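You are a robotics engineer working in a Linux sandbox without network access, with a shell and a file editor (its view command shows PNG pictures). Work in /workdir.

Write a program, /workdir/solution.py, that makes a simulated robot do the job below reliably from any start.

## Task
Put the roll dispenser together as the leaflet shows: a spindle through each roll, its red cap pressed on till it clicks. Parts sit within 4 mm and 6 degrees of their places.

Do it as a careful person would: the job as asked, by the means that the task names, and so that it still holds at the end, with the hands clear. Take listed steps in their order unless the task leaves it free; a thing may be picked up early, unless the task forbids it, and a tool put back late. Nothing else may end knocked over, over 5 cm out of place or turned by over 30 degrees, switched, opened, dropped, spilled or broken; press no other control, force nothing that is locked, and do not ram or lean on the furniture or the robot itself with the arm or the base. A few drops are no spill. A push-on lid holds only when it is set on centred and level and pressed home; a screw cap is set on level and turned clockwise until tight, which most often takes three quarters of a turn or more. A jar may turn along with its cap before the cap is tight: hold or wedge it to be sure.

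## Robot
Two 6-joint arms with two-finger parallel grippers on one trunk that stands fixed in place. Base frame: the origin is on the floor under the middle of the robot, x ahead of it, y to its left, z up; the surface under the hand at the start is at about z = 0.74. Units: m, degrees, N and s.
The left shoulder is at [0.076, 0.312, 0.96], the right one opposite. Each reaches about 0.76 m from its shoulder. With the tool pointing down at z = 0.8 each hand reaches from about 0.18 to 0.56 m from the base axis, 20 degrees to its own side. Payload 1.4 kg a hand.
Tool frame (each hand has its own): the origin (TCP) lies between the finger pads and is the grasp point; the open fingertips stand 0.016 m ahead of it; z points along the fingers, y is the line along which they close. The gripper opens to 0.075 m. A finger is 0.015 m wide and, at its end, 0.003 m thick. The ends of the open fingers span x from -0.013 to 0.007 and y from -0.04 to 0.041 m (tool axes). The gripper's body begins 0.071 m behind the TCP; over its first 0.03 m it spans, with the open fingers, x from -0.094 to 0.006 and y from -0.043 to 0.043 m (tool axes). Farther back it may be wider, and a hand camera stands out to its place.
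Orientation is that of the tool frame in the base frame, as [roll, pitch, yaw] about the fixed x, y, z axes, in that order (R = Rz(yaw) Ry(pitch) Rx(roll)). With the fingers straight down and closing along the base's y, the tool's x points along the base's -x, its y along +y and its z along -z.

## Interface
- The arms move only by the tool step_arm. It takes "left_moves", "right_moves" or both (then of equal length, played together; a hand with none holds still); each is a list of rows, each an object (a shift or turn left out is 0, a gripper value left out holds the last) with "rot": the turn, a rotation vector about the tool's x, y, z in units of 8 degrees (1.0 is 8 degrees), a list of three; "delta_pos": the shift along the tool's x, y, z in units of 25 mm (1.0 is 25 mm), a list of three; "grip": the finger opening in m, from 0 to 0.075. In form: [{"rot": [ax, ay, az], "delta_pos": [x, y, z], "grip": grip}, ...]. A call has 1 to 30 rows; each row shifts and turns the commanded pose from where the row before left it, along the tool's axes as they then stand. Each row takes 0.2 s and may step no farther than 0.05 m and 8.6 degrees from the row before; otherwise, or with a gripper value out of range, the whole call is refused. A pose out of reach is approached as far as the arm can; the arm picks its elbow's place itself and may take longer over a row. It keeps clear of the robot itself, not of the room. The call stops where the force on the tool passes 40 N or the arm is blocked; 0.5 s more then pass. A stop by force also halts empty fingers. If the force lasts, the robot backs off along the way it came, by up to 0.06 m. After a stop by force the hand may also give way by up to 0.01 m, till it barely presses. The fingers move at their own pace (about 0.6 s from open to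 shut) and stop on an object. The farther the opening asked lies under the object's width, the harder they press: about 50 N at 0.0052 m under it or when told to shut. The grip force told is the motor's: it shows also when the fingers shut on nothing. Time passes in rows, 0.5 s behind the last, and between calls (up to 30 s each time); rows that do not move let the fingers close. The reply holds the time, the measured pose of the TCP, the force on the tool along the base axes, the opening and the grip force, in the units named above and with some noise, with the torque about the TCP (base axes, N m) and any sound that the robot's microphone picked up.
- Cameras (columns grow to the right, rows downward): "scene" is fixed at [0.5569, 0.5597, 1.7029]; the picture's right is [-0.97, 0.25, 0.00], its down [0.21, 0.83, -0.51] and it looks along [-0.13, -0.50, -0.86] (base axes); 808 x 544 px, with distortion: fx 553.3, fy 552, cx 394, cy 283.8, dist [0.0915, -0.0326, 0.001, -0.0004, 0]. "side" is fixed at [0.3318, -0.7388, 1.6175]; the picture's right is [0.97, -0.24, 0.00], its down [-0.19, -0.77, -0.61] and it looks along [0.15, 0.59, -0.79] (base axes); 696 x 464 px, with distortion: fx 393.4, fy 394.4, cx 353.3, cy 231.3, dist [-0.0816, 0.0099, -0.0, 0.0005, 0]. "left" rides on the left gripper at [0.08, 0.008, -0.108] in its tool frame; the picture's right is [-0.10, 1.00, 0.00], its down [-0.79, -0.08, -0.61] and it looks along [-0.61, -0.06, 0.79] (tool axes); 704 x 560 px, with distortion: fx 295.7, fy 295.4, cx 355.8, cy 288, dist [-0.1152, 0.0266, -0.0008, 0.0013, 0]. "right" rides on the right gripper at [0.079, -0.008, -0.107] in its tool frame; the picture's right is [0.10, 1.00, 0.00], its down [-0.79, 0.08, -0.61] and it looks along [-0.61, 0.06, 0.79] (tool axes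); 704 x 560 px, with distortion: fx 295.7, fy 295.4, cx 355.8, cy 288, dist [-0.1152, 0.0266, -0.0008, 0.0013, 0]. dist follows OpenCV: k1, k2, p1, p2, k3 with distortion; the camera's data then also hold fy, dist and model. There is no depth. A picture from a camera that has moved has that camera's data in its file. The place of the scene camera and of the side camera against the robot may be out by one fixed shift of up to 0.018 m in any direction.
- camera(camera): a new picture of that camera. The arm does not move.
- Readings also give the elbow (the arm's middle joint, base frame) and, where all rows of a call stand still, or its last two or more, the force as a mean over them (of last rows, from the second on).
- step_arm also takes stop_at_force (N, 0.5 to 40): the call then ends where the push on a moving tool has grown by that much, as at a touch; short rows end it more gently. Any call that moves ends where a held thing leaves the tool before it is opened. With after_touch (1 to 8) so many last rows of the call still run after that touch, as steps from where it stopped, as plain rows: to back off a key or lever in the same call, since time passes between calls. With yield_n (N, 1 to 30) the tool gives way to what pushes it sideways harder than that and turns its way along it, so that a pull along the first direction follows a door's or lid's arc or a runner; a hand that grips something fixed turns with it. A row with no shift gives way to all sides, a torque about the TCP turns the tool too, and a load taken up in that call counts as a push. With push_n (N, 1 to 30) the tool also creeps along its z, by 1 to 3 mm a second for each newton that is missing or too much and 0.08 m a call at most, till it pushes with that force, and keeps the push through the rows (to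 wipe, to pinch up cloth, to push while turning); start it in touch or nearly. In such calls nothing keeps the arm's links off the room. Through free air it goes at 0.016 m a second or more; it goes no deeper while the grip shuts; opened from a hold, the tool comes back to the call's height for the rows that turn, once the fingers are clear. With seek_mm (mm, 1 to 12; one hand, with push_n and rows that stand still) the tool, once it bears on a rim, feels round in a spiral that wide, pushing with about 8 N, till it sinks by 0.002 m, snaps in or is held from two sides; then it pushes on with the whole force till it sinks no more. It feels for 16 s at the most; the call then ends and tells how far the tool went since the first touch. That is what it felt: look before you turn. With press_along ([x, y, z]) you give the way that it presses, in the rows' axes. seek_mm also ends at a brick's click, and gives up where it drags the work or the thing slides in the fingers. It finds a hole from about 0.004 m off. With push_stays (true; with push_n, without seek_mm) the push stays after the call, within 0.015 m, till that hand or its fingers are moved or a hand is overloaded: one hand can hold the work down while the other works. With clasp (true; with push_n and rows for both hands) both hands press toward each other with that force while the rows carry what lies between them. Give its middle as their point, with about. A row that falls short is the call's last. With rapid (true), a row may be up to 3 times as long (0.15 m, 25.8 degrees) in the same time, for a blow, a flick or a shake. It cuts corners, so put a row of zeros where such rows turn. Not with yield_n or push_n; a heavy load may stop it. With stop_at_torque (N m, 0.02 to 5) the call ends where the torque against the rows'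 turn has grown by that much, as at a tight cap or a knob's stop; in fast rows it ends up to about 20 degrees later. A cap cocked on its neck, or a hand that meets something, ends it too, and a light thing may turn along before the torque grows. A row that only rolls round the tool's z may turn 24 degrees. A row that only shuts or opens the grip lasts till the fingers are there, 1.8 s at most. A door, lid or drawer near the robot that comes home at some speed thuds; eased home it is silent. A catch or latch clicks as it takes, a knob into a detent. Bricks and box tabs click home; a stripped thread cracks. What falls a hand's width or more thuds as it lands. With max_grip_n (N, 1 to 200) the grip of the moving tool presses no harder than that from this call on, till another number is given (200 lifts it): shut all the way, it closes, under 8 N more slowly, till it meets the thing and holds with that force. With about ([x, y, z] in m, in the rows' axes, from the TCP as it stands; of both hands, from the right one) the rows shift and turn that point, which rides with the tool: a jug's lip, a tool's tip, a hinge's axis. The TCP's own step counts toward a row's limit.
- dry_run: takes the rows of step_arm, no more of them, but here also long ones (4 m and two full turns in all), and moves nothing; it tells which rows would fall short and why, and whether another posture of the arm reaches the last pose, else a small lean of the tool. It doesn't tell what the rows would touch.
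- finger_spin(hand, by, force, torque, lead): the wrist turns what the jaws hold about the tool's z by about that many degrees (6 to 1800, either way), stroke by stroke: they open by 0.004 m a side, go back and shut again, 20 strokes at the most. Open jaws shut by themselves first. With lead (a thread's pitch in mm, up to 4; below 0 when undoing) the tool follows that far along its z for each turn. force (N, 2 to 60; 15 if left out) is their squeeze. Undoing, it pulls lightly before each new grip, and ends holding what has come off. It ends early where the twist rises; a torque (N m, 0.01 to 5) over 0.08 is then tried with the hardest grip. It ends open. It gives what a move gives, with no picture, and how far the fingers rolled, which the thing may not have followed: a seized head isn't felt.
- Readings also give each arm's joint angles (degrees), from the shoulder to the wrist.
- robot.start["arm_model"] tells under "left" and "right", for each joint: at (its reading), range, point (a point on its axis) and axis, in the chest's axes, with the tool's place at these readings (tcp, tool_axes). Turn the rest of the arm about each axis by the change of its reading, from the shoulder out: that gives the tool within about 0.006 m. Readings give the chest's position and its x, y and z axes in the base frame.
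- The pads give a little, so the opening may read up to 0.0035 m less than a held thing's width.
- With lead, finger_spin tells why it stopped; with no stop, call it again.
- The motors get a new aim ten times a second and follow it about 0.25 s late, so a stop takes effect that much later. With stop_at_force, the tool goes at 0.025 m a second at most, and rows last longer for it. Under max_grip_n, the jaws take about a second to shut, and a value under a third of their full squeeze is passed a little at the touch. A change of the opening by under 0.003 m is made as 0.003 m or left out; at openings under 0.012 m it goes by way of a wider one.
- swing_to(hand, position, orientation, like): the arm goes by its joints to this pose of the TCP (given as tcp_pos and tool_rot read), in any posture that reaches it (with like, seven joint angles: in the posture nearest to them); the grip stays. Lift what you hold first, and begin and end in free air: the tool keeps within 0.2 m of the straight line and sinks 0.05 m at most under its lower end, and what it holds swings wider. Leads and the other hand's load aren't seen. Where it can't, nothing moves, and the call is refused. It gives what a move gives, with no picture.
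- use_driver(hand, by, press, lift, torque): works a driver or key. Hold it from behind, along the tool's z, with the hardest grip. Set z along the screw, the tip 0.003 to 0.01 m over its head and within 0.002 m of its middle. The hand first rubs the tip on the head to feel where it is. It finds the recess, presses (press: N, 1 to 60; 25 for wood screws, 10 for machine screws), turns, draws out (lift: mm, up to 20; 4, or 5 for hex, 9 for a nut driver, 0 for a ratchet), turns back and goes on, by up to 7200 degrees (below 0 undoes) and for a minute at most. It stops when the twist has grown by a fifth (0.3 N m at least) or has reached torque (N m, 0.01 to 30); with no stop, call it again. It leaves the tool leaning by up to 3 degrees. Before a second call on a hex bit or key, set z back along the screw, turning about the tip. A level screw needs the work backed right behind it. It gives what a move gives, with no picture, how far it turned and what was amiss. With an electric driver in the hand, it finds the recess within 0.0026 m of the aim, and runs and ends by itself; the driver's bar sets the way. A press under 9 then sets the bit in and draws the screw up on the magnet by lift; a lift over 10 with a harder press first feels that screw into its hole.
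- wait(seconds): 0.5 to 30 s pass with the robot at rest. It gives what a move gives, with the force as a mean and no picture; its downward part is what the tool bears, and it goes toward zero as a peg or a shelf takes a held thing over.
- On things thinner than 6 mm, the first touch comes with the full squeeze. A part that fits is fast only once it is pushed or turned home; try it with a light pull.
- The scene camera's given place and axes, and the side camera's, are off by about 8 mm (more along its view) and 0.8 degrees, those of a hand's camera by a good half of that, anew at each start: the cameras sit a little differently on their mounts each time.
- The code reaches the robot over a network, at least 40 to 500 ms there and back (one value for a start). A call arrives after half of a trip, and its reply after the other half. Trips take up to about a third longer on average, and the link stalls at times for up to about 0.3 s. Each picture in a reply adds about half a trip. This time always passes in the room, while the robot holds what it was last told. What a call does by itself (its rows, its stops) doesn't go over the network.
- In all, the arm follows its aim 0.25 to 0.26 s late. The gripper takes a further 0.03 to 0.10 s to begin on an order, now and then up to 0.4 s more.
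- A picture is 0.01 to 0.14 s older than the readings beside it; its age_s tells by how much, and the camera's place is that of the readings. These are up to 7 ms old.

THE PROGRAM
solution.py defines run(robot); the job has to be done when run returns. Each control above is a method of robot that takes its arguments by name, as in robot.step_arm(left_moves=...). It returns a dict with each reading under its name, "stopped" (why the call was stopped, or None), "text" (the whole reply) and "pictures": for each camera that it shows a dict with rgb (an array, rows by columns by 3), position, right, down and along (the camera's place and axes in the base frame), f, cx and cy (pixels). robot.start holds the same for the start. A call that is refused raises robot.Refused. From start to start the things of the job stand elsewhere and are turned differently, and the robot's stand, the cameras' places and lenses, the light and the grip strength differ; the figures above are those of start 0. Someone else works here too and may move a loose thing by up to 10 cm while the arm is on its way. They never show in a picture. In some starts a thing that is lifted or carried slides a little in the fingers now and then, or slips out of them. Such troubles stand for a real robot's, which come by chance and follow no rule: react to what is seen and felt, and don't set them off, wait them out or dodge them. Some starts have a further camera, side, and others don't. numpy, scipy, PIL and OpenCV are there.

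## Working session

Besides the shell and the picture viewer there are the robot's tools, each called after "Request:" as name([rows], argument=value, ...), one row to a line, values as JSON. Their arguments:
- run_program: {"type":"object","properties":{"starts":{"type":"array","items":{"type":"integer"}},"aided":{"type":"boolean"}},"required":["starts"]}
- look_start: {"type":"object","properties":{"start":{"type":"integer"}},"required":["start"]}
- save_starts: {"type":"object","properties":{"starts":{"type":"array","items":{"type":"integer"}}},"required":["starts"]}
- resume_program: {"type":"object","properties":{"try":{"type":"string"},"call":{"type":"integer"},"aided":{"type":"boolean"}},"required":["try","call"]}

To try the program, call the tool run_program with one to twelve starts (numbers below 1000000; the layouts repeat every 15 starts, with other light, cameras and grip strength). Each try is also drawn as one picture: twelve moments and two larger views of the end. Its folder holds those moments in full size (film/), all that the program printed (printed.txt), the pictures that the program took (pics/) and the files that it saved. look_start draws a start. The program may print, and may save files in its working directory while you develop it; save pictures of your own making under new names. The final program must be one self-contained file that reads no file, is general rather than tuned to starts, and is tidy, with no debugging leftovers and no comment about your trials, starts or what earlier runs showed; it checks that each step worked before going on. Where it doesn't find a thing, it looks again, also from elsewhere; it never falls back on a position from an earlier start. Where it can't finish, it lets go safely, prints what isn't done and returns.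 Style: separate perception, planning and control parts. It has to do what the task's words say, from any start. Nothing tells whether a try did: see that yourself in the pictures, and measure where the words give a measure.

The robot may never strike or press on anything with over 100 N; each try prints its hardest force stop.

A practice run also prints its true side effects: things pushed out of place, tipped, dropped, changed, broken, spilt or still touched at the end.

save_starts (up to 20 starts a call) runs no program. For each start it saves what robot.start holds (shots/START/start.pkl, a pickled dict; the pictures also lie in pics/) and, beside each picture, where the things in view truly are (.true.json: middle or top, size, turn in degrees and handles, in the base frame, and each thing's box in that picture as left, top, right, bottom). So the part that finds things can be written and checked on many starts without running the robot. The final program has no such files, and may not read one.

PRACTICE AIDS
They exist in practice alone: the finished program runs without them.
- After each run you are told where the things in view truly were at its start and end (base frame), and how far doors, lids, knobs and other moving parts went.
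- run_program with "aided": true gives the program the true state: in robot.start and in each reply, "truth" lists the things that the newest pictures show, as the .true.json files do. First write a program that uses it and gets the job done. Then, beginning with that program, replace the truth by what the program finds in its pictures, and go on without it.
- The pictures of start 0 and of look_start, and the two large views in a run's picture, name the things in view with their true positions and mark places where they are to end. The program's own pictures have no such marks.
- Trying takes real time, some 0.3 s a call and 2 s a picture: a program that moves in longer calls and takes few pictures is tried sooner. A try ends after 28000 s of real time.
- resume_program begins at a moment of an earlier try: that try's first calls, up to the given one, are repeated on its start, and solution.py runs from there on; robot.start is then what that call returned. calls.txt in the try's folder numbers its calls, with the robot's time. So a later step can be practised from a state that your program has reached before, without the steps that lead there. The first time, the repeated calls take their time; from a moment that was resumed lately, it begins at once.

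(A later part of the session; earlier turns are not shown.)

View /workdir/v/a.png

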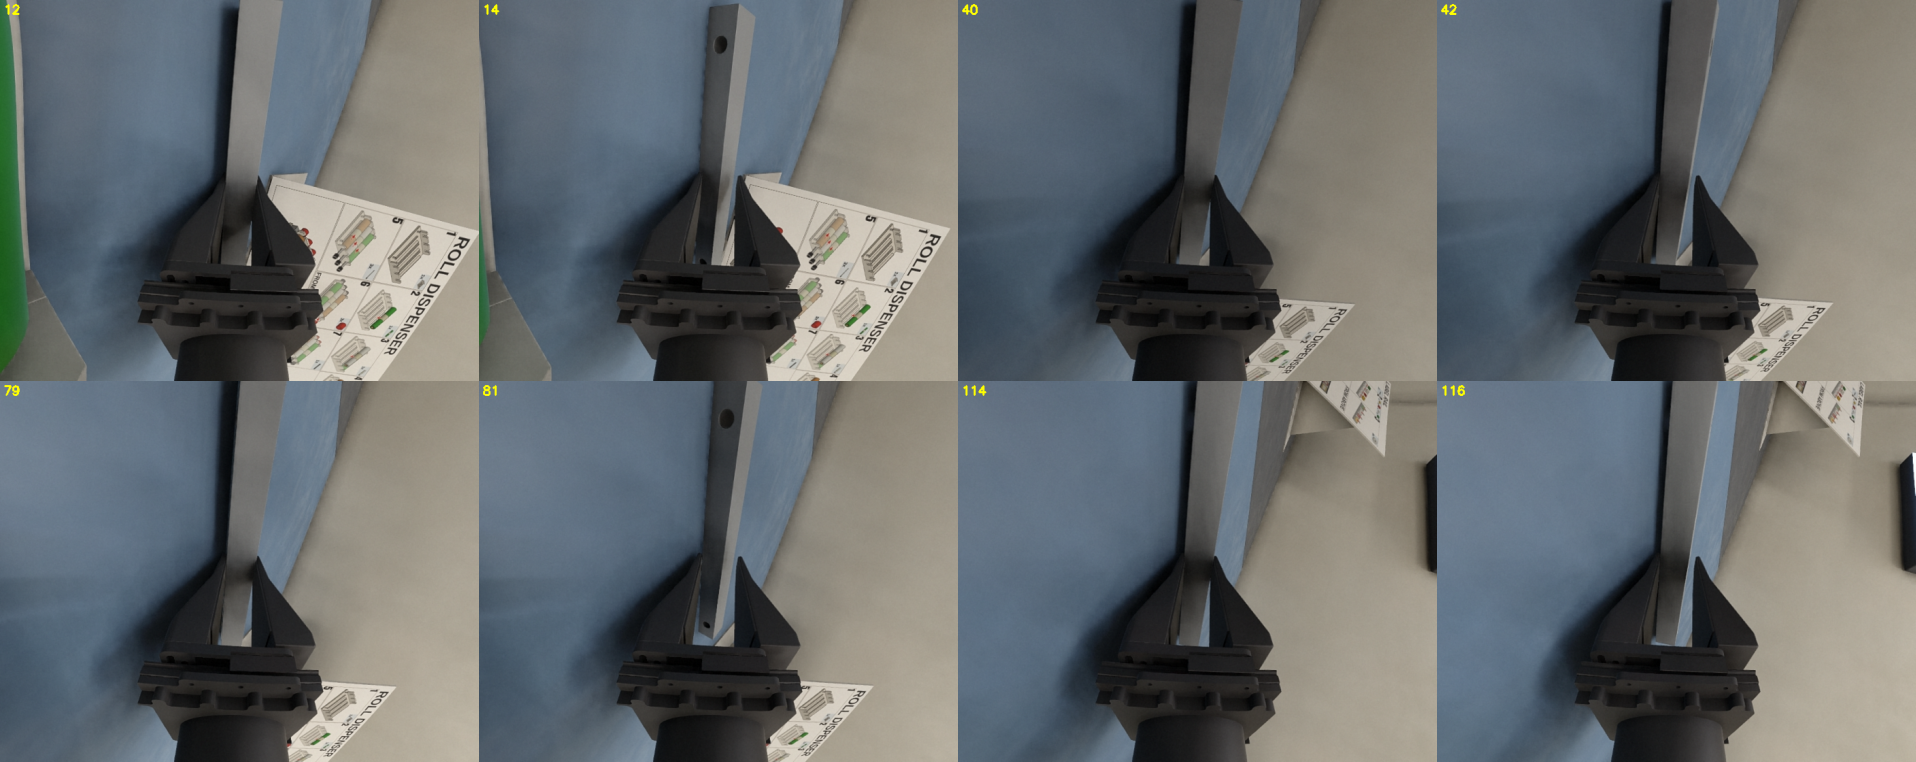

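```bash
cd /workdir && cat src/f_eyes.py
```

```text
# ======================================================================================
# Perception: finding and following the things
# ======================================================================================
# Things that look like no other, and so can show where a camera stands.
LANDMARKS = ('frame', *ROLLS, 'bar')
# Parts of these larger things can be taken for the thing, so they have to be found first.
MISTAKABLE = {'white roll': ['frame'], 'bar': ['frame', 'rest'], **dict.fromkeys(SPINDLES, ['frame', 'rest', 'bar'])}
SEARCH_YAWS = {'leaflet': range(-140, -39, 2), **dict.fromkeys(('rest', *SPINDLES), range(0, 360, 4)),
               **dict.fromkeys(('frame', 'bar', *ROLLS), range(0, 180, 4)), **dict.fromkeys(CAPS, range(0, 180, 10))}
ENDS, ON_SIDE = ((-0.1, 0, 0), (0.1, 0, 0)), spun(EX * np.pi / 2)
# What a picture shows: the things seen, those that should have been, which of those on the table
# lie where they were expected and which don't, and the belief that follows from it.
Findings = namedtuple('Findings', 'seen amiss unmoved moved outcome')


def is_grazed(camera, points):
    """Whether a camera sees the table at these points too flatly to tell what lies there."""
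    return norm(points[..., :2] - camera[:2, 3], axis=-1) > 4 * (camera[2, 3] - TABLE)


class Sweep:
    """Searches the whole table, as one picture shows it, for a shape's colours."""
    STEP = 0.004
    XS, YS = np.arange(0.0, 1.1, STEP), np.arange(-1.1, 1.1, STEP)
    GRID = np.stack(np.meshgrid(XS, YS, [0.0], indexing='ij'), -1).reshape(-1, 3)

    def __init__(self, view, camera):
        self.view, self.to_camera, self.pixels = view, inverse(camera), {}
        blue = (self.layer(TABLE, BLUE) > 0).reshape(len(self.XS), -1).astype(np.uint8)
        top = self.GRID[cv2.morphologyEx(blue, cv2.MORPH_OPEN, np.ones((7, 7), np.uint8)).ravel() > 0, :2]
        self.low, self.high = (top.min(0), top.max(0)) if len(top) else (np.zeros(2), np.ones(2))
        low, high = np.maximum(self.low - 0.1, (0.12, -0.95)), np.minimum(self.high + 0.1, (0.9, 0.95))
        inside = ((self.GRID[:, :2] > low) & (self.GRID[:, :2] < high)).all(1)
        self.spots = np.flatnonzero(inside & ~is_grazed(camera, self.GRID))

    def layer(self, height, colour):
        """A plan of the colour at this height: 0.5 where it shows, -0.5 where not, 0 where hidden."""
        height = TABLE + round((height - TABLE) / 0.006) * 0.006
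        if height not in self.pixels:
            self.pixels[height] = self.view.index(self.view.project(apply(self.to_camera, self.GRID + EZ * height)))
        return ((self.view.colours[colour] - 0.5) * self.view.open)[self.pixels[height]]

    def offsets(self, points, yaw):
        cells = np.round(points @ turn(EZ * yaw).T / self.STEP).astype(int)
        return cells[:, 0] * len(self.YS) + cells[:, 1]

    @staticmethod
    def mean(layer, spots, offsets):
        return layer.take(spots + offsets[:, None], mode='clip').mean(0)

    def candidates(self, shape, lie, yaws, count):
        patches = [(apply(lie, points), colour) for points, colour in shape.patches]
        layers = [self.layer(points[:, 2].mean(), colour) for points, colour in patches]
        corners = apply(lie, np.vstack(shape.corners))
        low, high, main = corners.min(0) - 0.007, corners.max(0) + 0.007, patches[0][1]
        shares = lattice(*[np.linspace(0, 1, 7)] * 2, [0])
        ring = low + shares[(shares[:, :2] % 1 == 0).any(1)] * (high - low)
        around = np.minimum(self.layer(TABLE, main), self.layer(min(high[2] - 0.007, TABLE + 0.05), main))
        size = (high - low)[:2]
        stride = 2 if size.min() > 0.05 else 1
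        spots = self.spots[(self.spots % len(self.YS) % stride == 0) & (self.spots // len(self.YS) % stride == 0)]
        found = []
        for yaw in yaws:
            offsets = [self.offsets(points, yaw) for points, _ in patches]
            left = spots
            for pair in offsets[0][[[1, -2], [2, -1]]]:
                left = left[self.mean(layers[0], left, pair) > 0.1]
            inside = np.mean([self.mean(layer, left, o) for layer, o in zip(layers, offsets)], 0)
            score = 2 * inside if patches[-1][1] == BLUE else inside - self.mean(around, left, self.offsets(ring, yaw))
            found += [(score[k], left[k], yaw) for k in np.argsort(-score)[:30] if score[k] > 0.3]
        chosen, apart = [], np.clip(0.4 * size.min(), 0.025, 0.05)
        for _, spot, yaw in sorted(found, reverse=True):
            if len(chosen) < count and all(norm(self.GRID[spot] - p) > apart for p, _ in chosen):
                chosen.append((self.GRID[spot], yaw))
        return [flat_pose(*p, yaw) @ lie for p, yaw in chosen]


class Hunt:
    """Searches round a point for a long thing that may lie on others, by the edges that no known thing explains."""
    SHIFTS = lattice(*[np.arange(-0.16, 0.161, 0.005)] * 2, [0])

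    def __init__(self, fitter, camera):
        self.fitter, self.to_camera, view = fitter, inverse(camera), fitter.view
        known = np.zeros_like(view.open)
        for shape, T in fitter.others:
            others = [other for other in fitter.others if other[1] is not T]
            known[view.index(view.project(apply(T, Fitter(view, shape, others).visible(T).point)))] = 1
        self.strange = view.open * (1 - cv2.dilate(known, np.ones((5, 5), np.uint8)))
        slopes = [cv2.Sobel(view.contrast, cv2.CV_32F, 1 - k, k) / 8 for k in (0, 1)]
        angles = np.arange(12) * np.pi / 12
        across = np.array([norm(slopes[0] * np.cos(angle) + slopes[1] * np.sin(angle), axis=2) for angle in angles])
        clear = np.maximum(across - np.roll(across, 6, 0), 0) * self.strange
        widened = [cv2.dilate(layer / (layer + 2), np.ones((3, 3))) for layer in clear]
        self.edges = np.array([cv2.GaussianBlur(layer, (0, 0), 1.5) for layer in widened])

    def candidates(self, lies, count=8):
        view, shifts, found = self.fitter.view, self.SHIFTS[:, None] @ self.to_camera[:3, :3].T, []
        for lie in lies:
            T = self.to_camera @ lie
            edges = self.fitter.shape.outline(inverse(T)[:3, 3])
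            edges = subset(edges, edges.outward.any(1))
            edges = subset(edges, self.fitter.random.permutation(len(edges.point))[:40])
            normals = self.fitter.laid(edges, T)[1]
            pixels = view.project(apply(T, edges.point) + shifts)
            bins = np.round(np.arctan2(normals[:, 1], normals[:, 0]) * 12 / np.pi).astype(int) % 12
            inside, outside = (view.suits(pixels + way * normals, edges.colour) * view.shows(pixels) for way in (-3, 3))
            scores = (self.edges[(bins, *view.index(pixels))] + 0.3 * inside - 0.2 * outside).mean(1)
            for points, colour in self.fitter.shape.patches:
                pixels = view.project(apply(T, points) + shifts)
                scores += 0.2 * (view.suits(pixels, colour) * view.shows(pixels)).mean(1)
            found += [(scores[k], shifted(lie, self.SHIFTS[k])) for k in np.argsort(-scores)[:5]]
        chosen = []
        for _, T in sorted(found, key=lambda entry: -entry[0]):
            apart = [norm(apply(T, ENDS) - apply(other, ENDS), axis=1).max() for other in chosen]
            if len(chosen) < count and min(apart, default=1) > 0.03:
                chosen.append(T)
        return chosen

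    def is_new(self, T):
        """Whether enough edges of the thing at this pose, in the camera's frame, are not those of known things."""
        pixels = self.fitter.view.project(apply(T, self.fitter.visible(T).point))
        return self.strange[self.fitter.view.index(pixels)].mean() > 0.3


class Eyes:
    """Brings each new picture into the belief."""

    def __init__(self, belief):
        self.belief = belief
        self.given_mount, self.table_tone, self.calibrated = {}, {}, set()
        self.absences = dict.fromkeys(THINGS, 0)

    def see(self, name, picture, tool=None, wanted=(), choosy=False):
        """Follows the known things, searches for the others, and returns those that it saw.

        Where things aren't at their places, it returns None if it is choosy, and otherwise tries whether a
        wrong place of the camera explains that. A thing that is wanted or should show, and still isn't seen,
        is searched for, too.
        """
        belief, camera = self.belief, f'camera {name}'
        self.place_camera(name, picture, tool)
        view = View(picture, self.table_tone.get(name))
        self.table_tone[name] = view.table_tone
        if name in HANDS and name not in self.calibrated and not belief.load(name):
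            self.calibrate(name, view)
        self.cover_robot(view, camera)
        before = belief.snapshot()
        findings = self.follow_all(view, camera, wanted)
        if len(findings.moved) >= 2 or self.is_astray(findings) or name in HANDS and findings.amiss:
            belief.restore(before)
            if choosy:
                return None
            self.realign(name, view)
            rival = self.follow_all(view, camera, wanted)
            steady, more = len(rival.unmoved) - len(findings.unmoved), len(rival.seen) - len(findings.seen)
            if self.is_astray(findings) or steady >= 2 or steady >= 0 and more >= 2:
                findings = rival
        if self.is_astray(findings):
            belief.restore(before)
            return set()
        belief.restore(findings.outcome)
        seen, amiss = findings[:2]
        loads = {*ROLLS, 'bar'}.intersection(belief.children(name)) - seen
        for thing in loads | amiss.intersection(SPINDLES, belief.children('frame')):
            if self.follow_slid(thing, view, camera):
                seen.add(thing)
        self.note_absences(view, camera, seen)
        if belief.known() and min(self.doubt(thing, camera) for thing in belief.known()) > 0.015:
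            return seen
        sweep = Sweep(view, belief.pose(camera))
        for thing in THINGS:
            sought = thing not in belief.parent or thing in amiss and belief.parent[thing] in (None, 'rest')
            anyhow = name in HANDS and thing in belief.fallen and thing not in CAPS
            if sought and (self.hunt if anyhow else self.search)(thing, sweep, camera):
                seen.add(thing)
        if name == 'scene':
            belief.table_top = sweep.low, sweep.high
        belief.forget_doubles()
        seen.intersection_update(belief.known())
        for cap in seen.intersection(CAPS, belief.children(None)):
            self.tell_ends(cap, view, camera)
        return seen

    def place_camera(self, name, picture, tool):
        belief, camera = self.belief, f'camera {name}'
        axes = np.c_[picture['right'], picture['down'], picture['along']]
        given = pose(picture['position'], Rotation.from_matrix(axes).as_matrix())
        if name not in HANDS:
            if not belief.knows(camera):
                belief.put(camera, None, given, spread(10, 0.8))
        elif name in self.given_mount:
            belief.set_reading(name, given @ inverse(self.given_mount[name]))
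        else:
            self.given_mount[name] = inverse(tool) @ given
            belief.put(camera, name, self.given_mount[name], spread(4.5, 0.4))

    def calibrate(self, hand, view):
        belief, camera = self.belief, f'camera {hand}'
        sighting = Fitter(view, FingerEdges(belief.opening[hand])).fit(*belief.expected(hand, camera), spread(0.3, 0.3))
        if sighting and sighting.matched > 0.7:
            belief.learn(hand, camera, sighting)
            self.calibrated.add(hand)

    def cover_robot(self, view, camera):
        belief = self.belief
        to_camera = inverse(belief.pose(camera))
        for corners in mount_shape().corners:
            view.cover(apply(to_camera, lattice(*np.linspace(corners.min(0), corners.max(0), 8).T)))
        for hand in HANDS:
            own = camera == f'camera {hand}'
            for corners in belief.gripper(hand).corners[:-1 if own else None]:
                points = np.vstack([corners, (corners[:, None] + corners).reshape(-1, 3) / 2])
                view.cover(apply(to_camera @ belief.pose(hand), points))
            if not own:
                centres = belief.balls(hand, belief.joints(hand))
                balls = apply(to_camera, centres[:, None] + ARM_RADIUS * unit(lattice(*[(-1, 0, 1)] * 3)))
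                for pair in zip(balls, balls[1:]):
                    view.cover(np.vstack(pair))

    def fitter(self, thing, view, camera, shape=None):
        """Given a shape for the thing with all that it bears, that hides nothing of it."""
        belief = self.belief
        to_camera = inverse(belief.pose(camera))
        others = [name for name in belief.known() if name != thing and not (shape and belief.parent[name] == thing)]
        others = [(belief.shapes[name], to_camera @ belief.pose(name)) for name in others]
        return Fitter(view, shape or belief.shapes[thing], others)

    def whole_shape(self, thing):
        """The frame moves with the parts on it; the rest is searched for once, while the spindles lie on it."""
        belief = self.belief
        parts = [(belief.shapes[name], belief.local[name]) for name in belief.children(thing)]
        return rest_shape(True) if thing == 'rest' else Assembly(belief.shapes[thing], parts)

    def doubt(self, thing, camera):
        return np.sqrt(np.trace(self.belief.expected(thing, camera)[1][:3, :3]))

    def follow_all(self, view, camera, wanted):
        belief, seen = self.belief, {}
        things = [thing for thing in belief.known() if self.is_in_view(thing, view, camera)]
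        due = [thing for thing in things
               if thing != 'rest' and (thing in wanted or self.should_show(thing, view, camera))]

        def rank(thing):
            if thing not in LANDMARKS:
                return 1 + (thing in ('leaflet', 'rest'))
            sighting = self.sight(thing, view, camera, False)
            return -sighting.matched ** 2 * sighting.share * (1.5 if thing == 'frame' else 1) if sighting else 0
        things.sort(key=rank)
        for may_have_moved, thing in itertools.product((False, True), things):
            if thing not in seen and belief.knows(thing):
                unmistakable = seen or thing in LANDMARKS or self.doubt(thing, camera) < 0.012
                if unmistakable and self.follow(thing, view, camera, may_have_moved):
                    seen[thing] = may_have_moved
        loose = {thing for thing in (*seen, *due) if belief.parent[thing] is None and thing != 'leaflet'}
        moved = {thing for thing in loose if seen.get(thing, True)}
        return Findings(set(seen), set(due) - set(seen), loose - moved, moved, belief.snapshot())

    def realign(self, name, view):
        """Doubts the camera's place, and finds it roughly by fitting all things as one shape."""
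        belief, camera = self.belief, f'camera {name}'
        if name in HANDS:
            belief.loosen(f'joints {name}', np.eye(6) * (1.2 * DEG) ** 2)
        else:
            belief.loosen(camera, spread(6, 0.6))
        first, *others = [thing for thing in belief.known()
                          if thing not in ('leaflet', 'rest') and belief.parent[thing] not in HANDS]
        parts = [(belief.shapes[thing], belief.relative(thing, first)[0]) for thing in others]
        scene = Assembly(belief.shapes[first], parts)
        sighting = Fitter(view, scene).fit(*belief.expected(first, camera), spread(2, 0.4))
        if sighting and sighting.matched > 0.55:
            belief.learn(first, camera, sighting)

    @staticmethod
    def is_astray(findings):
        """Where most things fail to show, the camera's place is wrong rather than theirs."""
        return len(findings.amiss & {*ROLLS, *CAPS}) > max(1, len(findings.seen & {'frame', *ROLLS, *CAPS}))

    def is_in_view(self, thing, view, camera):
        belief = self.belief
        if belief.parent[thing] in HANDS:
            return thing not in SPINDLES or camera != f'camera {belief.parent[thing]}'
        points = np.vstack([points for points, _ in belief.shapes[thing].patches])
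        return view.shows(view.project(apply(belief.relative(thing, camera)[0], points))).any()

    def sight(self, thing, view, camera, may_have_moved):
        """A believable sighting of a known thing near its place, or None."""
        belief = self.belief
        expected, cov = belief.expected(thing, camera)
        axes = twist_turn((inverse(belief.pose(camera)) @ belief.pose(belief.parent[thing]))[:3, :3])
        shape = self.whole_shape(thing) if may_have_moved and thing == 'frame' else None
        fitter = self.fitter(thing, view, camera, shape)
        sighting = fitter.fit(expected, cov + axes @ belief.play(thing, may_have_moved) @ axes.T, self.floor(thing))
        strict = may_have_moved or belief.parent[thing] not in HANDS and self.doubt(thing, camera) > 0.01
        return sighting if self.believable(sighting, strict) else None

    def follow(self, thing, view, camera, may_have_moved):
        """Returns whether it saw the thing; a poor match at the old place yields to a good one nearby."""
        belief = self.belief
        sighting = self.sight(thing, view, camera, may_have_moved)
        if sighting is None:
            return False
        if not may_have_moved and belief.parent[thing] is None and thing in LANDMARKS and sighting.matched < 0.72:
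            rival = self.sight(thing, view, camera, True)
            if rival and rival.matched > sighting.matched + 0.1 and norm((rival.pose - sighting.pose)[:3, 3]) > 0.004:
                return False
        play = belief.play(thing, may_have_moved)
        belief.loosen(thing, play)
        if belief.surprise(thing, camera, sighting) > 22:
            belief.loosen(thing, -play)
            return False
        before = belief.snapshot()
        belief.learn(thing, camera, sighting)
        if belief.is_in_a_wall(thing):
            belief.restore(before)
            belief.loosen('frame', belief.play('frame', True))
            belief.learn(thing, camera, sighting)
        return True

    def follow_slid(self, thing, view, camera):
        """The same for a long thing that has slid far: it has to fit clearly better there."""
        belief, before = self.belief, self.belief.snapshot()
        fitter = self.fitter(thing, view, camera)
        unslid, close_up = fitter.fit(*belief.expected(thing, camera)), thing in SPINDLES and belief.parent[camera]
        least = max(0.6 if close_up else 0.72, unslid.matched + 0.15 if unslid else 0)
        for T, cov in self.slid_places(thing):
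            belief.put(thing, belief.parent[thing], T, cov)
            sighting = fitter.fit(*belief.expected(thing, camera))
            if self.believable(sighting, not close_up) and sighting.matched > least:
                belief.learn(thing, camera, sighting)
                return True
        belief.restore(before)
        return False

    def slid_places(self, thing):
        """Poses, with their covariances, of a spindle along its cradle or of a load in the fingers."""
        local = self.belief.local[thing]
        if thing in SPINDLES:
            return [(shifted(local, EX * (x - local[0, 3])), spread((10, 1, 1), 0.5)) for x in np.arange(7) * 0.02]
        down = -self.belief.pose(self.belief.parent[thing])[2, :3] * (1, 0, 1)
        sunk = [shifted(local, down * depth * MM) for depth in (6, 11, 16)]
        slid = [spun(EY * pitch * DEG) @ shifted(local, local[:3, 0] * shift)
                for pitch, shift in itertools.product((0, -14, 14), (-0.06, 0.06, -0.03, 0.03))]
        return ([(T, grip_play(T, (3, 0.5, 3), (1, 3, 1))) for T in sunk]
                + [(T, grip_play(T, (12, 0.5, 6), (1, 6, 1))) for T in slid])

    @staticmethod
    def believable(sighting, strict):
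        if sighting is None or sighting.ends < 0.46:
            return False
        if sighting.coloured < (0.35 if sighting.matched > (0.8 if strict else 0.72) else 0.55):
            return False
        if strict:
            return sighting.matched > 0.64 and sighting.count >= 30 and sighting.share > 0.4
        return sighting.matched > 0.5 and sighting.count >= 20

    @staticmethod
    def floor(thing):
        """The least error of a sighting; the leaflet's sheet is only roughly known."""
        return spread(6, 1.5) if thing == 'leaflet' else spread(0.25, 0.1)

    def should_show(self, thing, view, camera):
        points = apply(self.belief.relative(thing, camera)[0], self.belief.shapes[thing].patches[0][0])
        return self.fitter(thing, view, camera).in_plain_view(points).mean() > 0.7

    def note_absences(self, view, camera, seen):
        """Forgets a thing whose place shows empty; a part on the frame only after several such pictures."""
        belief = self.belief
        for thing in belief.known():
            parent = belief.parent.get(thing)
            if thing in seen:
                self.absences[thing] = 0
            elif belief.knows(thing) and thing != 'rest' and (parent in (None, 'rest') or parent in seen):
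                self.absences[thing] += self.is_gone(thing, view, camera)
                if self.absences[thing] > (2 if parent == 'frame' else 0):
                    self.absences[thing] = 0
                    belief.forget(thing)

    def is_gone(self, thing, view, camera):
        """Whether a thing's place lies in plain view and shows neither its colour nor its edges."""
        belief = self.belief
        fitter, (expected, cov) = self.fitter(thing, view, camera), belief.expected(thing, camera)
        deviation = np.sqrt(np.diag(cov)[:3])
        points, colour = fitter.shape.patches[0]
        points = apply(expected, points)
        plain = fitter.in_plain_view(points)
        if norm(deviation) > 0.02 or plain.mean() < 0.5 or is_grazed(belief.pose(camera), belief.pose(thing)[:3, 3]):
            return False
        shifts = lattice((-2, -1, 0, 1, 2), (-2, -1, 0, 1, 2), [0]) * deviation
        if view.suits(view.project(points[plain] + shifts[:, None]), colour).mean(1).max() > 0.45:
            return False
        sighting = fitter.fit(expected, cov)
        return sighting is not None and sighting.matched < 0.7

    def places(self, thing, sweep):
        """Groups of poses at which a thing may lie, the likeliest first."""
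        belief = self.belief
        if not all(map(belief.knows, MISTAKABLE.get(thing, ()))):
            return
        lies = [stance(thing)]
        if thing in SPINDLES:
            yield from ([T] for T in belief.pose('rest') @ REST_SLOTS if not self.is_taken(thing, T, False))
            lies.append(pose(EZ * TABLE) @ REST_SLOTS[1])
        quarters = 4 if thing in ('frame', *CAPS) else 1
        for k, lie in enumerate(lies):
            places = sweep.candidates(self.whole_shape(thing), lie, np.array(SEARCH_YAWS[thing]) * DEG, 18)
            for place in [place for place in places if not self.is_taken(thing, place, k == 0)][:6]:
                group = [nudged(place, np.r_[0, 0, 0, EZ * quarter * np.pi / 2]) for quarter in range(quarters)]
                if thing in CAPS and thing in belief.fallen:
                    group.append(pose((*place[:2, 3], TABLE + CAP_HALF), UPRIGHT))
                yield group

    def search(self, thing, sweep, camera):
        belief, before = self.belief, self.belief.snapshot()
        for group in self.places(thing, sweep):
            found = [self.try_place(thing, T, sweep.view, camera) for T in group]
            if any(found):
                sighting, T = max(filter(None, found), key=lambda entry: entry[0].evidence)
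                belief.forget(thing)
                belief.put(thing, None, T, lying(60, 30))
                belief.learn(thing, camera, sighting)
                for spindle, slot in zip(SPINDLES, REST_SLOTS) if thing == 'rest' else ():
                    belief.put(spindle, 'rest', slot, spread((2, 0.7, 0.7), 0.3))
                return True
        belief.restore(before)
        return False

    def try_place(self, thing, T, view, camera):
        """A good sighting near a pose on the table, and that pose bettered; or None."""
        belief = self.belief
        for _ in range(2):
            belief.put(thing, None, T, lying(8, 20 if thing in CAPS else 5))
            fitter = self.fitter(thing, view, camera, self.whole_shape(thing))
            sighting = fitter.fit(*self.around(thing, camera), self.floor(thing))
            if sighting is None or sighting.matched < 0.35:
                return None
            seen = belief.pose(camera) @ sighting.pose
            T = nudged(T, twist_between(T, seen) * (1, 1, 0, 0, 0, 1))
            good = sighting.matched > (0.64 if thing in ('frame', 'rest') else 0.7)
            if self.believable(sighting, True) and good and sighting.matched * sighting.share > 0.42:
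                whole = thing not in ('rest', *SPINDLES) or fitter.shows_patch(sighting.pose, 1)
                on_table = T[2, 3] < stance(thing)[2, 3] + 0.005
                return (sighting, T) if whole and not self.is_taken(thing, seen, on_table) else None
        return None

    def hunt(self, thing, sweep, camera):
        """The same for a long thing that has fallen, and may lie anyhow."""
        belief, before = self.belief, self.belief.snapshot()
        belief.forget(thing)
        hunt, middle = Hunt(self.fitter(thing, sweep.view, camera), belief.pose(camera)), belief.lost_at[thing]
        for cradle in range(3) if thing in ROLLS and belief.knows('frame') else ():
            if not belief.seated(set(ROLLS) - {thing}, cradle):
                belief.put(thing, 'frame', on_axis(cradle), spread((4, 1, 1), 0.5))
                sighting = self.sight(thing, sweep.view, camera, False)
                if self.believable(sighting, True) and sighting.matched > 0.75:
                    belief.learn(thing, camera, sighting)
                    del belief.fallen[thing]
                    return True
        yaws = np.arange(0, 360 if thing in SPINDLES else 180, 5) * DEG
        lies = flat_pose(*middle[:2], stance(thing)[2, 3] + 0.02, yaws)
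        places = hunt.candidates(lies) + sweep.candidates(belief.shapes[thing], stance(thing), yaws, 3)
        places += [T @ ON_SIDE for T in places if thing == 'bar']
        found = [self.try_fallen(thing, T, hunt, camera) for T in places]
        if not any(found):
            belief.restore(before)
            return False
        sighting, T = max(filter(None, found), key=lambda entry: entry[0].evidence)
        belief.put(thing, None, T, 4 * tumbled(T))
        belief.learn(thing, camera, sighting)
        return True

    def try_fallen(self, thing, T, hunt, camera):
        """Betters a fit in wider and narrower tries, while it stays promising."""
        belief, best = self.belief, None
        for least, width in ((0.3, 1), (0.45, 0.4), (0.55, 1), (0.6, 0.4), (0.7, 0.7), (0.7, 0.2)):
            belief.put(thing, None, T, width ** 2 * tumbled(T))
            sighting = hunt.fitter.fit(*self.around(thing, camera))
            if sighting and (best is None or sighting.evidence > best.evidence):
                best, T = sighting, belief.pose(camera) @ sighting.pose
            if best is None or not least < best.matched < 0.9:
                break
        if not self.believable(best, True) or best.matched < (0.77 if thing in SPINDLES else 0.7):
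            return None
        whole = best.matched * best.share > 0.55 and (thing not in SPINDLES or hunt.fitter.shows_patch(best.pose, 1))
        low = -0.02 < T[2, 3] - stance(thing)[2, 3] < 0.09
        return (best, T) if whole and low and hunt.is_new(best.pose) else None

    def around(self, thing, camera):
        """The pose to fit a candidate from: its place in the picture is known, its tilt and distance less so."""
        expected, cov = self.belief.expected(thing, camera)
        ray = unit(expected[:3, 3])
        across = np.c_[np.eye(3) - np.outer(ray, ray), np.zeros((3, 3))]
        cov = cov - cov @ across.T @ np.linalg.solve(across @ cov @ across.T + np.eye(3) * 0.008 ** 2, across @ cov)
        return expected, cov

    def is_taken(self, thing, T, on_table=True):
        """Whether another thing fills that place or, for a thing that is to lie on the table, the room under it."""
        belief = self.belief
        points = apply(T, belief.shapes[thing].patches[0][0])
        levels = [points, points * (1, 1, 0) + EZ * (TABLE + 0.004)] if on_table else [points]
        others = [name for name in belief.known()
                  if thing not in (name, belief.parent[name]) and (on_table or name != 'rest')]
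        return any((belief.shapes[name].distance(apply(inverse(belief.pose(name)), level)) < 0.006).mean() > 0.4
                   for name in others for level in levels)

    def tell_ends(self, cap, view, camera):
        """The bore is darker than the rim round it; the closed end is even."""
        belief = self.belief
        T = belief.relative(cap, camera)[0]
        slant = -unit(T[:3, 3]) @ T[:3, 0]
        bore_size = abs(slant) * 0.012 * view.focus[0] / T[2, 3]
        ring = np.array([turn(EX * angle) @ EY for angle in np.arange(12) * np.pi / 6])
        middle, rim = (apply(T, EX * np.sign(slant) * CAP_HALF + ring * radius) for radius in (0.002, 0.01))
        if bore_size > 3.5 and self.fitter(cap, view, camera).in_plain_view(middle).all():
            ratio = np.median(view.redness(view.project(middle))) / np.median(view.redness(view.project(rim)))
            vote = (ramp(ratio, 0.85, 0.72) - 0.7 * ramp(ratio, 0.86, 0.94)) * ramp(bore_size, 3, 8)
            belief.mouth_votes[cap] += vote * np.sign(slant)
            if belief.mouth_votes[cap] < 0:
                belief.mouth_votes[cap] *= -1
                belief.local[cap] = belief.local[cap] @ HALF_TURN
```

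```bash
cd /workdir && cat src/e_view.py; sed -n 1,135p src/a_geom.py
```

```text
# ======================================================================================
# Perception: fitting a shape to a picture
# ======================================================================================
# A fitted pose with its weights and what is left of its error; how many edge points were sought, the parts of them
# that matched and that have the right colour, the evidence in all, the part of the shape in view, and the match at
# the edges that run across its length.
Sighting = namedtuple('Sighting', 'pose weights rest count matched coloured evidence share ends')


class View:
    """One picture: its lens, maps of how well each pixel suits each colour, and where the robot hides it."""

    def __init__(self, picture, table_tone=None):
        self.focus = np.array([picture['f'], picture.get('fy', picture['f'])])
        self.centre = np.array([picture['cx'], picture['cy']])
        self.distortion = np.r_[picture.get('dist', []), np.zeros(5)][:5]
        rgb = cv2.GaussianBlur(picture['rgb'].astype(np.float32), (0, 0), 0.7)
        self.size = np.array(rgb.shape[1::-1])
        self.red = rgb[..., 0]
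        self.contrast = rgb - 0.6 * rgb.mean(2, keepdims=True)
        red, green, blue = np.log(cv2.GaussianBlur(rgb, (0, 0), 0.7) + 4).transpose(2, 0, 1)
        tones = np.dstack([red - blue, red + blue - 2 * green, (red + green + blue) / 3])
        self.table_tone = self.find_table(tones, table_tone)
        warm, pink, light = (tones - self.table_tone.astype(np.float32)).transpose(2, 0, 1)
        plain = ramp(warm, 0.05, 0.16) * ramp(warm, 0.75, 0.5) * ramp(np.abs(pink), 0.45, 0.25)
        self.colours = np.array([
            plain * ramp(light, -0.3, 0.1),
            plain * ramp(light, -0.9, -0.5),
            plain,
            ramp(light, -0.35, -0.7) * ramp(np.abs(pink), 0.5, 0.3) * ramp(warm, 0.9, 0.6) * ramp(warm, 0, 0.1),
            ramp(pink, 0.25, 0.55) * ramp(warm, 0.4, 0.7),
            ramp(pink, -0.5, -0.9) * ramp(warm + pink, 0.1, -0.3),
            ramp(warm, 0.5, 0.75) * ramp(pink, 0.35, 0.15) * ramp(warm + pink, 0.2, 0.45),
            ramp(warm, 0.16, 0.08) * ramp(np.abs(pink), 0.16, 0.08) * ramp(light, -0.8, -0.5)])
        self.open = np.pad(np.ones(self.size[::-1] - 8, np.uint8), 4)

    @staticmethod
    def find_table(tones, guess):
        """The table is the bluest large surface."""
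        tones = tones[::4, ::4].reshape(-1, 3)
        tones = tones[tones[:, 2] > 3.7]
        tone = np.median(tones[tones[:, 0] <= np.percentile(tones[:, 0], 12)], 0) if guess is None else guess
        for _ in range(3):
            near = norm(tones[:, :2] - tone[:2], axis=1) < 0.07
            if near.mean() > 0.04:
                tone = np.median(tones[near], 0)
        return tone

    def project(self, points):
        """Pixels of points in the camera's frame; far outside the picture for what the lens can't see."""
        flat = points[..., :2] / np.maximum(points[..., 2:], 1e-3)
        x, y = flat[..., :1], flat[..., 1:]
        k1, k2, p1, p2, k3 = self.distortion
        r2 = np.minimum(x * x + y * y, 3.0)
        bent = flat * (1 + r2 * (k1 + r2 * (k2 + r2 * k3)) + 2 * (p1 * y + p2 * x)) + r2 * (p2, p1)
        return bent * self.focus + self.centre

    def cover(self, points, margin=3):
        """Marks the convex hull of the points as hidden."""
        points = points[points[:, 2] > 0.02]
        if len(points) > 2:
            hull = cv2.convexHull(np.clip(self.project(points), -3000, 3000).astype(np.int32))
            cv2.fillConvexPoly(self.open, hull, 0)
            cv2.polylines(self.open, [hull], True, 0, 2 * margin + 1)

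    def index(self, pixels):
        pixels = np.clip(pixels + 0.5, 0, self.size - 1).astype(np.int32)
        return pixels[..., 1], pixels[..., 0]

    def shows(self, pixels):
        return self.open[self.index(pixels)] > 0

    def suits(self, pixels, colour):
        return self.colours[(colour, *self.index(pixels))]

    def redness(self, pixels):
        return self.red[self.index(pixels)] + 1

    def sample(self, pixels):
        pixels = pixels.astype(np.float32)
        return cv2.remap(self.contrast, pixels, None, cv2.INTER_LINEAR, borderMode=cv2.BORDER_REPLICATE)


class Fitter:
    """Finds the pose, in the camera's frame, that lays a shape's edges on those of a picture."""

    def __init__(self, view, shape, others=()):
        self.view, self.shape, self.others = view, shape, others
        self.random, self.whole = np.random.default_rng(0), 1

    def in_plain_view(self, points):
        plain = self.view.shows(self.view.project(points))
        for shape, other in self.others:
            back = inverse(other)
            plain &= ~shape.hides(apply(back, points), back[:3, 3], 2 * MM)
        return plain

    def shows_patch(self, T, number):
        points, colour = self.shape.patches[number]
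        pixels = self.view.project(apply(T, points))
        return (self.view.suits(pixels, colour) * self.view.shows(pixels)).mean() > 0.4

    def visible(self, T):
        """The edges that neither point at the camera nor lie behind other things."""
        eye = inverse(T)[:3, 3]
        edges = self.shape.outline(eye)
        keep = norm(np.cross(edges.tangent, unit(edges.point - eye)), axis=1) > 0.3
        self.whole = keep.sum()
        for shape, other in self.others:
            back = inverse(other)
            keep[keep] = ~shape.hides(apply(back @ T, edges.point[keep]), back[:3, 3], 0.0)
        return subset(edges, keep & (apply(T, edges.point)[:, 2] > 0.03))

    def laid(self, edges, T):
        """Pixels, outward normals, the pixels' change with a twist, and pixels to a metre."""
        points = apply(T, edges.point)
        pixels = self.view.project(points)
        lens = (self.view.project(points[:, None] + 1e-5 * np.eye(3)) - pixels[:, None]).transpose(0, 2, 1) / 1e-5
        along = unit(np.einsum('nij,nj->ni', lens, edges.tangent @ T[:3, :3].T))
        normals = along[:, ::-1] * (-1, 1)
        facing = np.einsum('ni,nij,nj->n', normals, lens, edges.outward @ T[:3, :3].T)
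        J = np.concatenate([lens, np.cross((points - T[:3, 3])[:, None], lens)], 2)
        return pixels, normals * np.where(facing < 0, -1, 1)[:, None], J, self.view.focus[0] / points[:, 2]

    def scatter(self, T, cov):
        """Tries many poses drawn from the prior, in ever narrower rounds, by the colours along the outline.

        Points that alone pin down some way of moving, as at the end of a long thing, weigh the more.
        """
        view, edges = self.view, self.visible(T)
        edges = subset(edges, (np.abs(view.project(apply(T, edges.point)) - view.centre) < view.size * 0.6).all(1))
        rim = edges.outward.any(1)
        edges = subset(edges, np.argsort(self.random.random(len(rim)) * np.where(rim, 1, 3))[:180])
        if len(edges.point) < 8:
            return T
        rim = edges.outward.any(1)
        values, vectors = np.linalg.eigh(cov)
        root = vectors * np.sqrt(np.maximum(values, 0))
        centre, width = np.zeros(6), 1.3
        for _ in range(6):
            pixels, normals, J, scale = self.laid(edges, nudged(T, root @ centre))
            across = np.einsum('ni,nik->nk', normals, J @ root)
            blur = width * np.percentile(norm(across, axis=1), 80)
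            if blur < 0.9:
                break
            weight = (across @ np.linalg.inv(across.T @ across + 30 * np.eye(6)) * across).sum(1)
            weight = 0.6 * weight / weight.sum() + 0.4 / len(weight)
            draws = self.random.normal(size=(1500 if blur > 6 else 500, 6)) * width
            tried = pixels + (draws @ (J @ root).reshape(-1, 6).T).reshape(len(draws), -1, 2)
            step = normals * np.clip(np.minimum(blur / 2, 4 * MM * scale), 2, 8)[:, None]
            gain = rim * (view.suits(tried - step, edges.colour) - view.suits(tried + step, edges.colour))
            if blur < 8:
                jump = np.abs(view.sample(tried + 1.2 * normals) - view.sample(tried - 1.2 * normals)).sum(2)
                gain = gain + 0.6 * jump / (jump + 15)
            score = (gain * view.shows(tried)) @ weight - 0.002 * ((centre + draws) ** 2).sum(1)
            best = np.argsort(-score)[:8]
            best = best[norm((tried[best] - tried[best[0]]).mean(1), axis=1) < blur / 2]
            centre, width = centre + draws[best].mean(0), width * 0.42
        return nudged(T, root @ centre)

    def find_edges(self, edges, pixels, normals, reach):
        """How far along each normal the likeliest edge lies, and how clear it is."""
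        offsets = np.arange(-reach - 1, reach + 1.01, 0.5)
        line = pixels[:, None] + normals[:, None] * offsets[:, None]
        aside = (normals[:, ::-1] * (1, -1))[:, None]
        profile = sum(self.view.sample(line + k * aside) for k in (-1, 0, 1)) / 3
        slope = norm(profile[:, 2:] - profile[:, :-2], axis=2)
        middle, line, offsets = slope[:, 1:-1], line[:, 2:-2], offsets[2:-2]
        colour, step = edges.colour[:, None], 2 * normals[:, None]
        sides = self.view.suits(line - step, colour) - self.view.suits(line + step, colour)
        score = middle / (middle + 4) * (1 + 0.7 * sides * edges.outward.any(1)[:, None])
        peaks = (middle >= slope[:, 2:]) & (middle > slope[:, :-2]) & (middle > 1.8)
        score *= np.exp(-(offsets / reach) ** 2) * peaks
        rows, best = np.arange(len(pixels)), score.argmax(1)
        a, b, c = (slope[rows, best + k] for k in range(3))
        fraction = 0.25 * (a - c) / np.minimum(a - 2 * b + c, -1e-6)
        return offsets[best] + fraction, (score.max(1) > 0) * np.minimum(b / 6, 1)

    def fit(self, expected, cov, floor=spread(0.25, 0.1)):
        """The sighting nearest to the expected pose, or None where too little of the shape is in view."""
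        cov = cov + spread(0.3, 0.15)
        T, stiffness = self.scatter(expected, cov), np.linalg.inv(cov)
        for turn_number, reach in enumerate((4, 3, 2, 2)):
            if turn_number % 2 == 0:
                edges = self.visible(T)
                edges = subset(edges, self.view.shows(self.view.project(apply(T, edges.point))))
                if len(edges.point) < 10:
                    return None
            pixels, normals, J, scale = self.laid(edges, T)
            J = np.einsum('ni,nik->nk', normals, J)
            offsets, clear = self.find_edges(edges, pixels, normals, reach)
            noise = 0.5 * np.sqrt(max(1.0, clear.sum() / 50))
            step, strayed = np.zeros(6), twist_between(expected, T)
            for _ in range(5):
                weight = clear / (1 + ((offsets - J @ step) / (0.35 * reach)) ** 2) ** 2 / noise ** 2
                step = np.linalg.solve(J.T * weight @ J + stiffness, J.T * weight @ offsets - stiffness @ strayed)
            T = nudged(T, step)
        misses, rim = offsets - J @ step, edges.outward.any(1)
        swell = rim * np.hypot(0.3, 0.25 * MM * scale)
        packed = np.linalg.qr(np.c_[J, swell, misses] * np.sqrt(weight)[:, None], mode='r')[:6]
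        A, bias, rest = packed[:, :6], packed[:, 6], packed[:, 7]
        whiten = np.linalg.inv(np.linalg.cholesky(np.eye(6) + np.outer(bias, bias) + A @ floor @ A.T))
        hits = (clear > 0) & (np.abs(misses) < 1.1)
        inside = self.view.suits(pixels - 2.5 * normals, edges.colour)[rim]
        ends = hits[rim & (np.abs(J[:, :3] @ T[:3, 0]) > 0.35 * scale)]
        return Sighting(T, whiten @ A, whiten @ rest, len(hits), hits.mean(), inside.mean() if rim.any() else 0.0,
                        (clear * hits).sum() - 0.6 * (~hits).sum(), len(hits) / self.whole,
                        ends.mean() if len(ends) >= 8 else 1.0)


"""Assembles the roll dispenser: three rolls, three spindles, three caps and the guide bar.

The parts of this file: geometry, kinematics, shapes, perception, planning, control, the job.
Lengths are in metres and angles in radians; poses are 4 x 4 matrices in the base frame.
"""
import functools
import itertools
from collections import Counter, namedtuple

import cv2
import numpy as np
from scipy.spatial import ConvexHull, cKDTree
from scipy.spatial.transform import Rotation

# ======================================================================================
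# Geometry
# ======================================================================================
MM = 0.001
DEG = np.pi / 180
EX, EY, EZ = np.eye(3)
TABLE = 0.74
norm = np.linalg.norm


def unit(v):
    v = np.asarray(v, float)
    return v / np.maximum(norm(v, axis=-1, keepdims=True), 1e-12)


def turn(vector):
    """Rotation matrix of a rotation vector."""
    return cv2.Rodrigues(np.asarray(vector, float))[0]


def turn_vector(R):
    return Rotation.from_matrix(R).as_rotvec()


def pose(p=(0, 0, 0), R=None):
    T = np.eye(4)
    T[:3, 3] = p
    if R is not None:
        T[:3, :3] = R
    return T


def spun(vector):
    return pose(R=turn(vector))


HALF_TURN = spun(EZ * np.pi)
BOTH_WAYS = (np.eye(4), HALF_TURN)


def flat_pose(x, y, z, yaw):
    """One pose, or a stack of poses, turned about z alone."""
    x, y, z, yaw = np.broadcast_arrays(x, y, z, yaw)
    T = np.tile(np.eye(4), (*x.shape, 1, 1))
    T[..., :3, 3] = np.stack([x, y, z], -1)
    T[..., 0, :2], T[..., 1, :2] = np.stack([np.cos(yaw), -np.sin(yaw)], -1), np.stack([np.sin(yaw), np.cos(yaw)], -1)
    return T


def inverse(T):
    return pose(-T[:3, :3].T @ T[:3, 3], T[:3, :3].T)


def apply(T, points):
    return np.asarray(points) @ T[:3, :3].T + T[:3, 3]


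def shifted(T, shift):
    T = np.array(T)
    T[..., :3, 3] += shift
    return T


def nudged(T, twist):
    """T shifted by twist[:3] and turned about its own origin by twist[3:] (outer axes)."""
    return pose(T[:3, 3] + twist[:3], turn(twist[3:]) @ T[:3, :3])


def twist_between(A, B):
    """The twist with nudged(A, twist) == B."""
    return np.r_[B[:3, 3] - A[:3, 3], turn_vector(B[:3, :3] @ A[:3, :3].T)]


def twist_turn(R):
    """The matrix that turns both halves of a twist."""
    return np.kron(np.eye(2), R)


def twist_carry(lever):
    """The matrix that gives a rigid body's twist at a point that lies by the lever from its origin."""
    M = np.eye(6)
    M[:3, 3:] = np.cross(np.eye(3), lever).T
    return M


def spread(shift, angle):
    """Covariance of a twist from standard deviations in mm and degrees (one or three of each)."""
    return np.diag(np.r_[np.ones(3) * shift * MM, np.ones(3) * angle * DEG] ** 2)


def heading(T):
    return np.arctan2(T[1, 0], T[0, 0])


def levelled(T):
    """A round thing's pose, rolled about its x axis till its y axis is level."""
    across = np.cross(EZ, T[:3, 0])
    if norm(across) < 0.05:
        return T
    return pose(T[:3, 3], np.c_[T[:3, 0], unit(across), np.cross(T[:3, 0], unit(across))])


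def wrap(angle, period=2 * np.pi):
    return (angle + period / 2) % period - period / 2


def ramp(value, low, high):
    return np.clip((value - low) / (high - low), 0, 1)


def lattice(*axes):
    return np.array(list(itertools.product(*axes)), float)


def line_of_poses(A, B, step, angle_step=6 * DEG):
    """Evenly spaced poses from A (left out) to B."""
    twist = twist_between(A, B)
    count = max(1, int(np.ceil(max(norm(twist[:3]) / step, norm(twist[3:]) / angle_step))))
    return [nudged(A, twist * k / count) for k in range(1, count + 1)]
```

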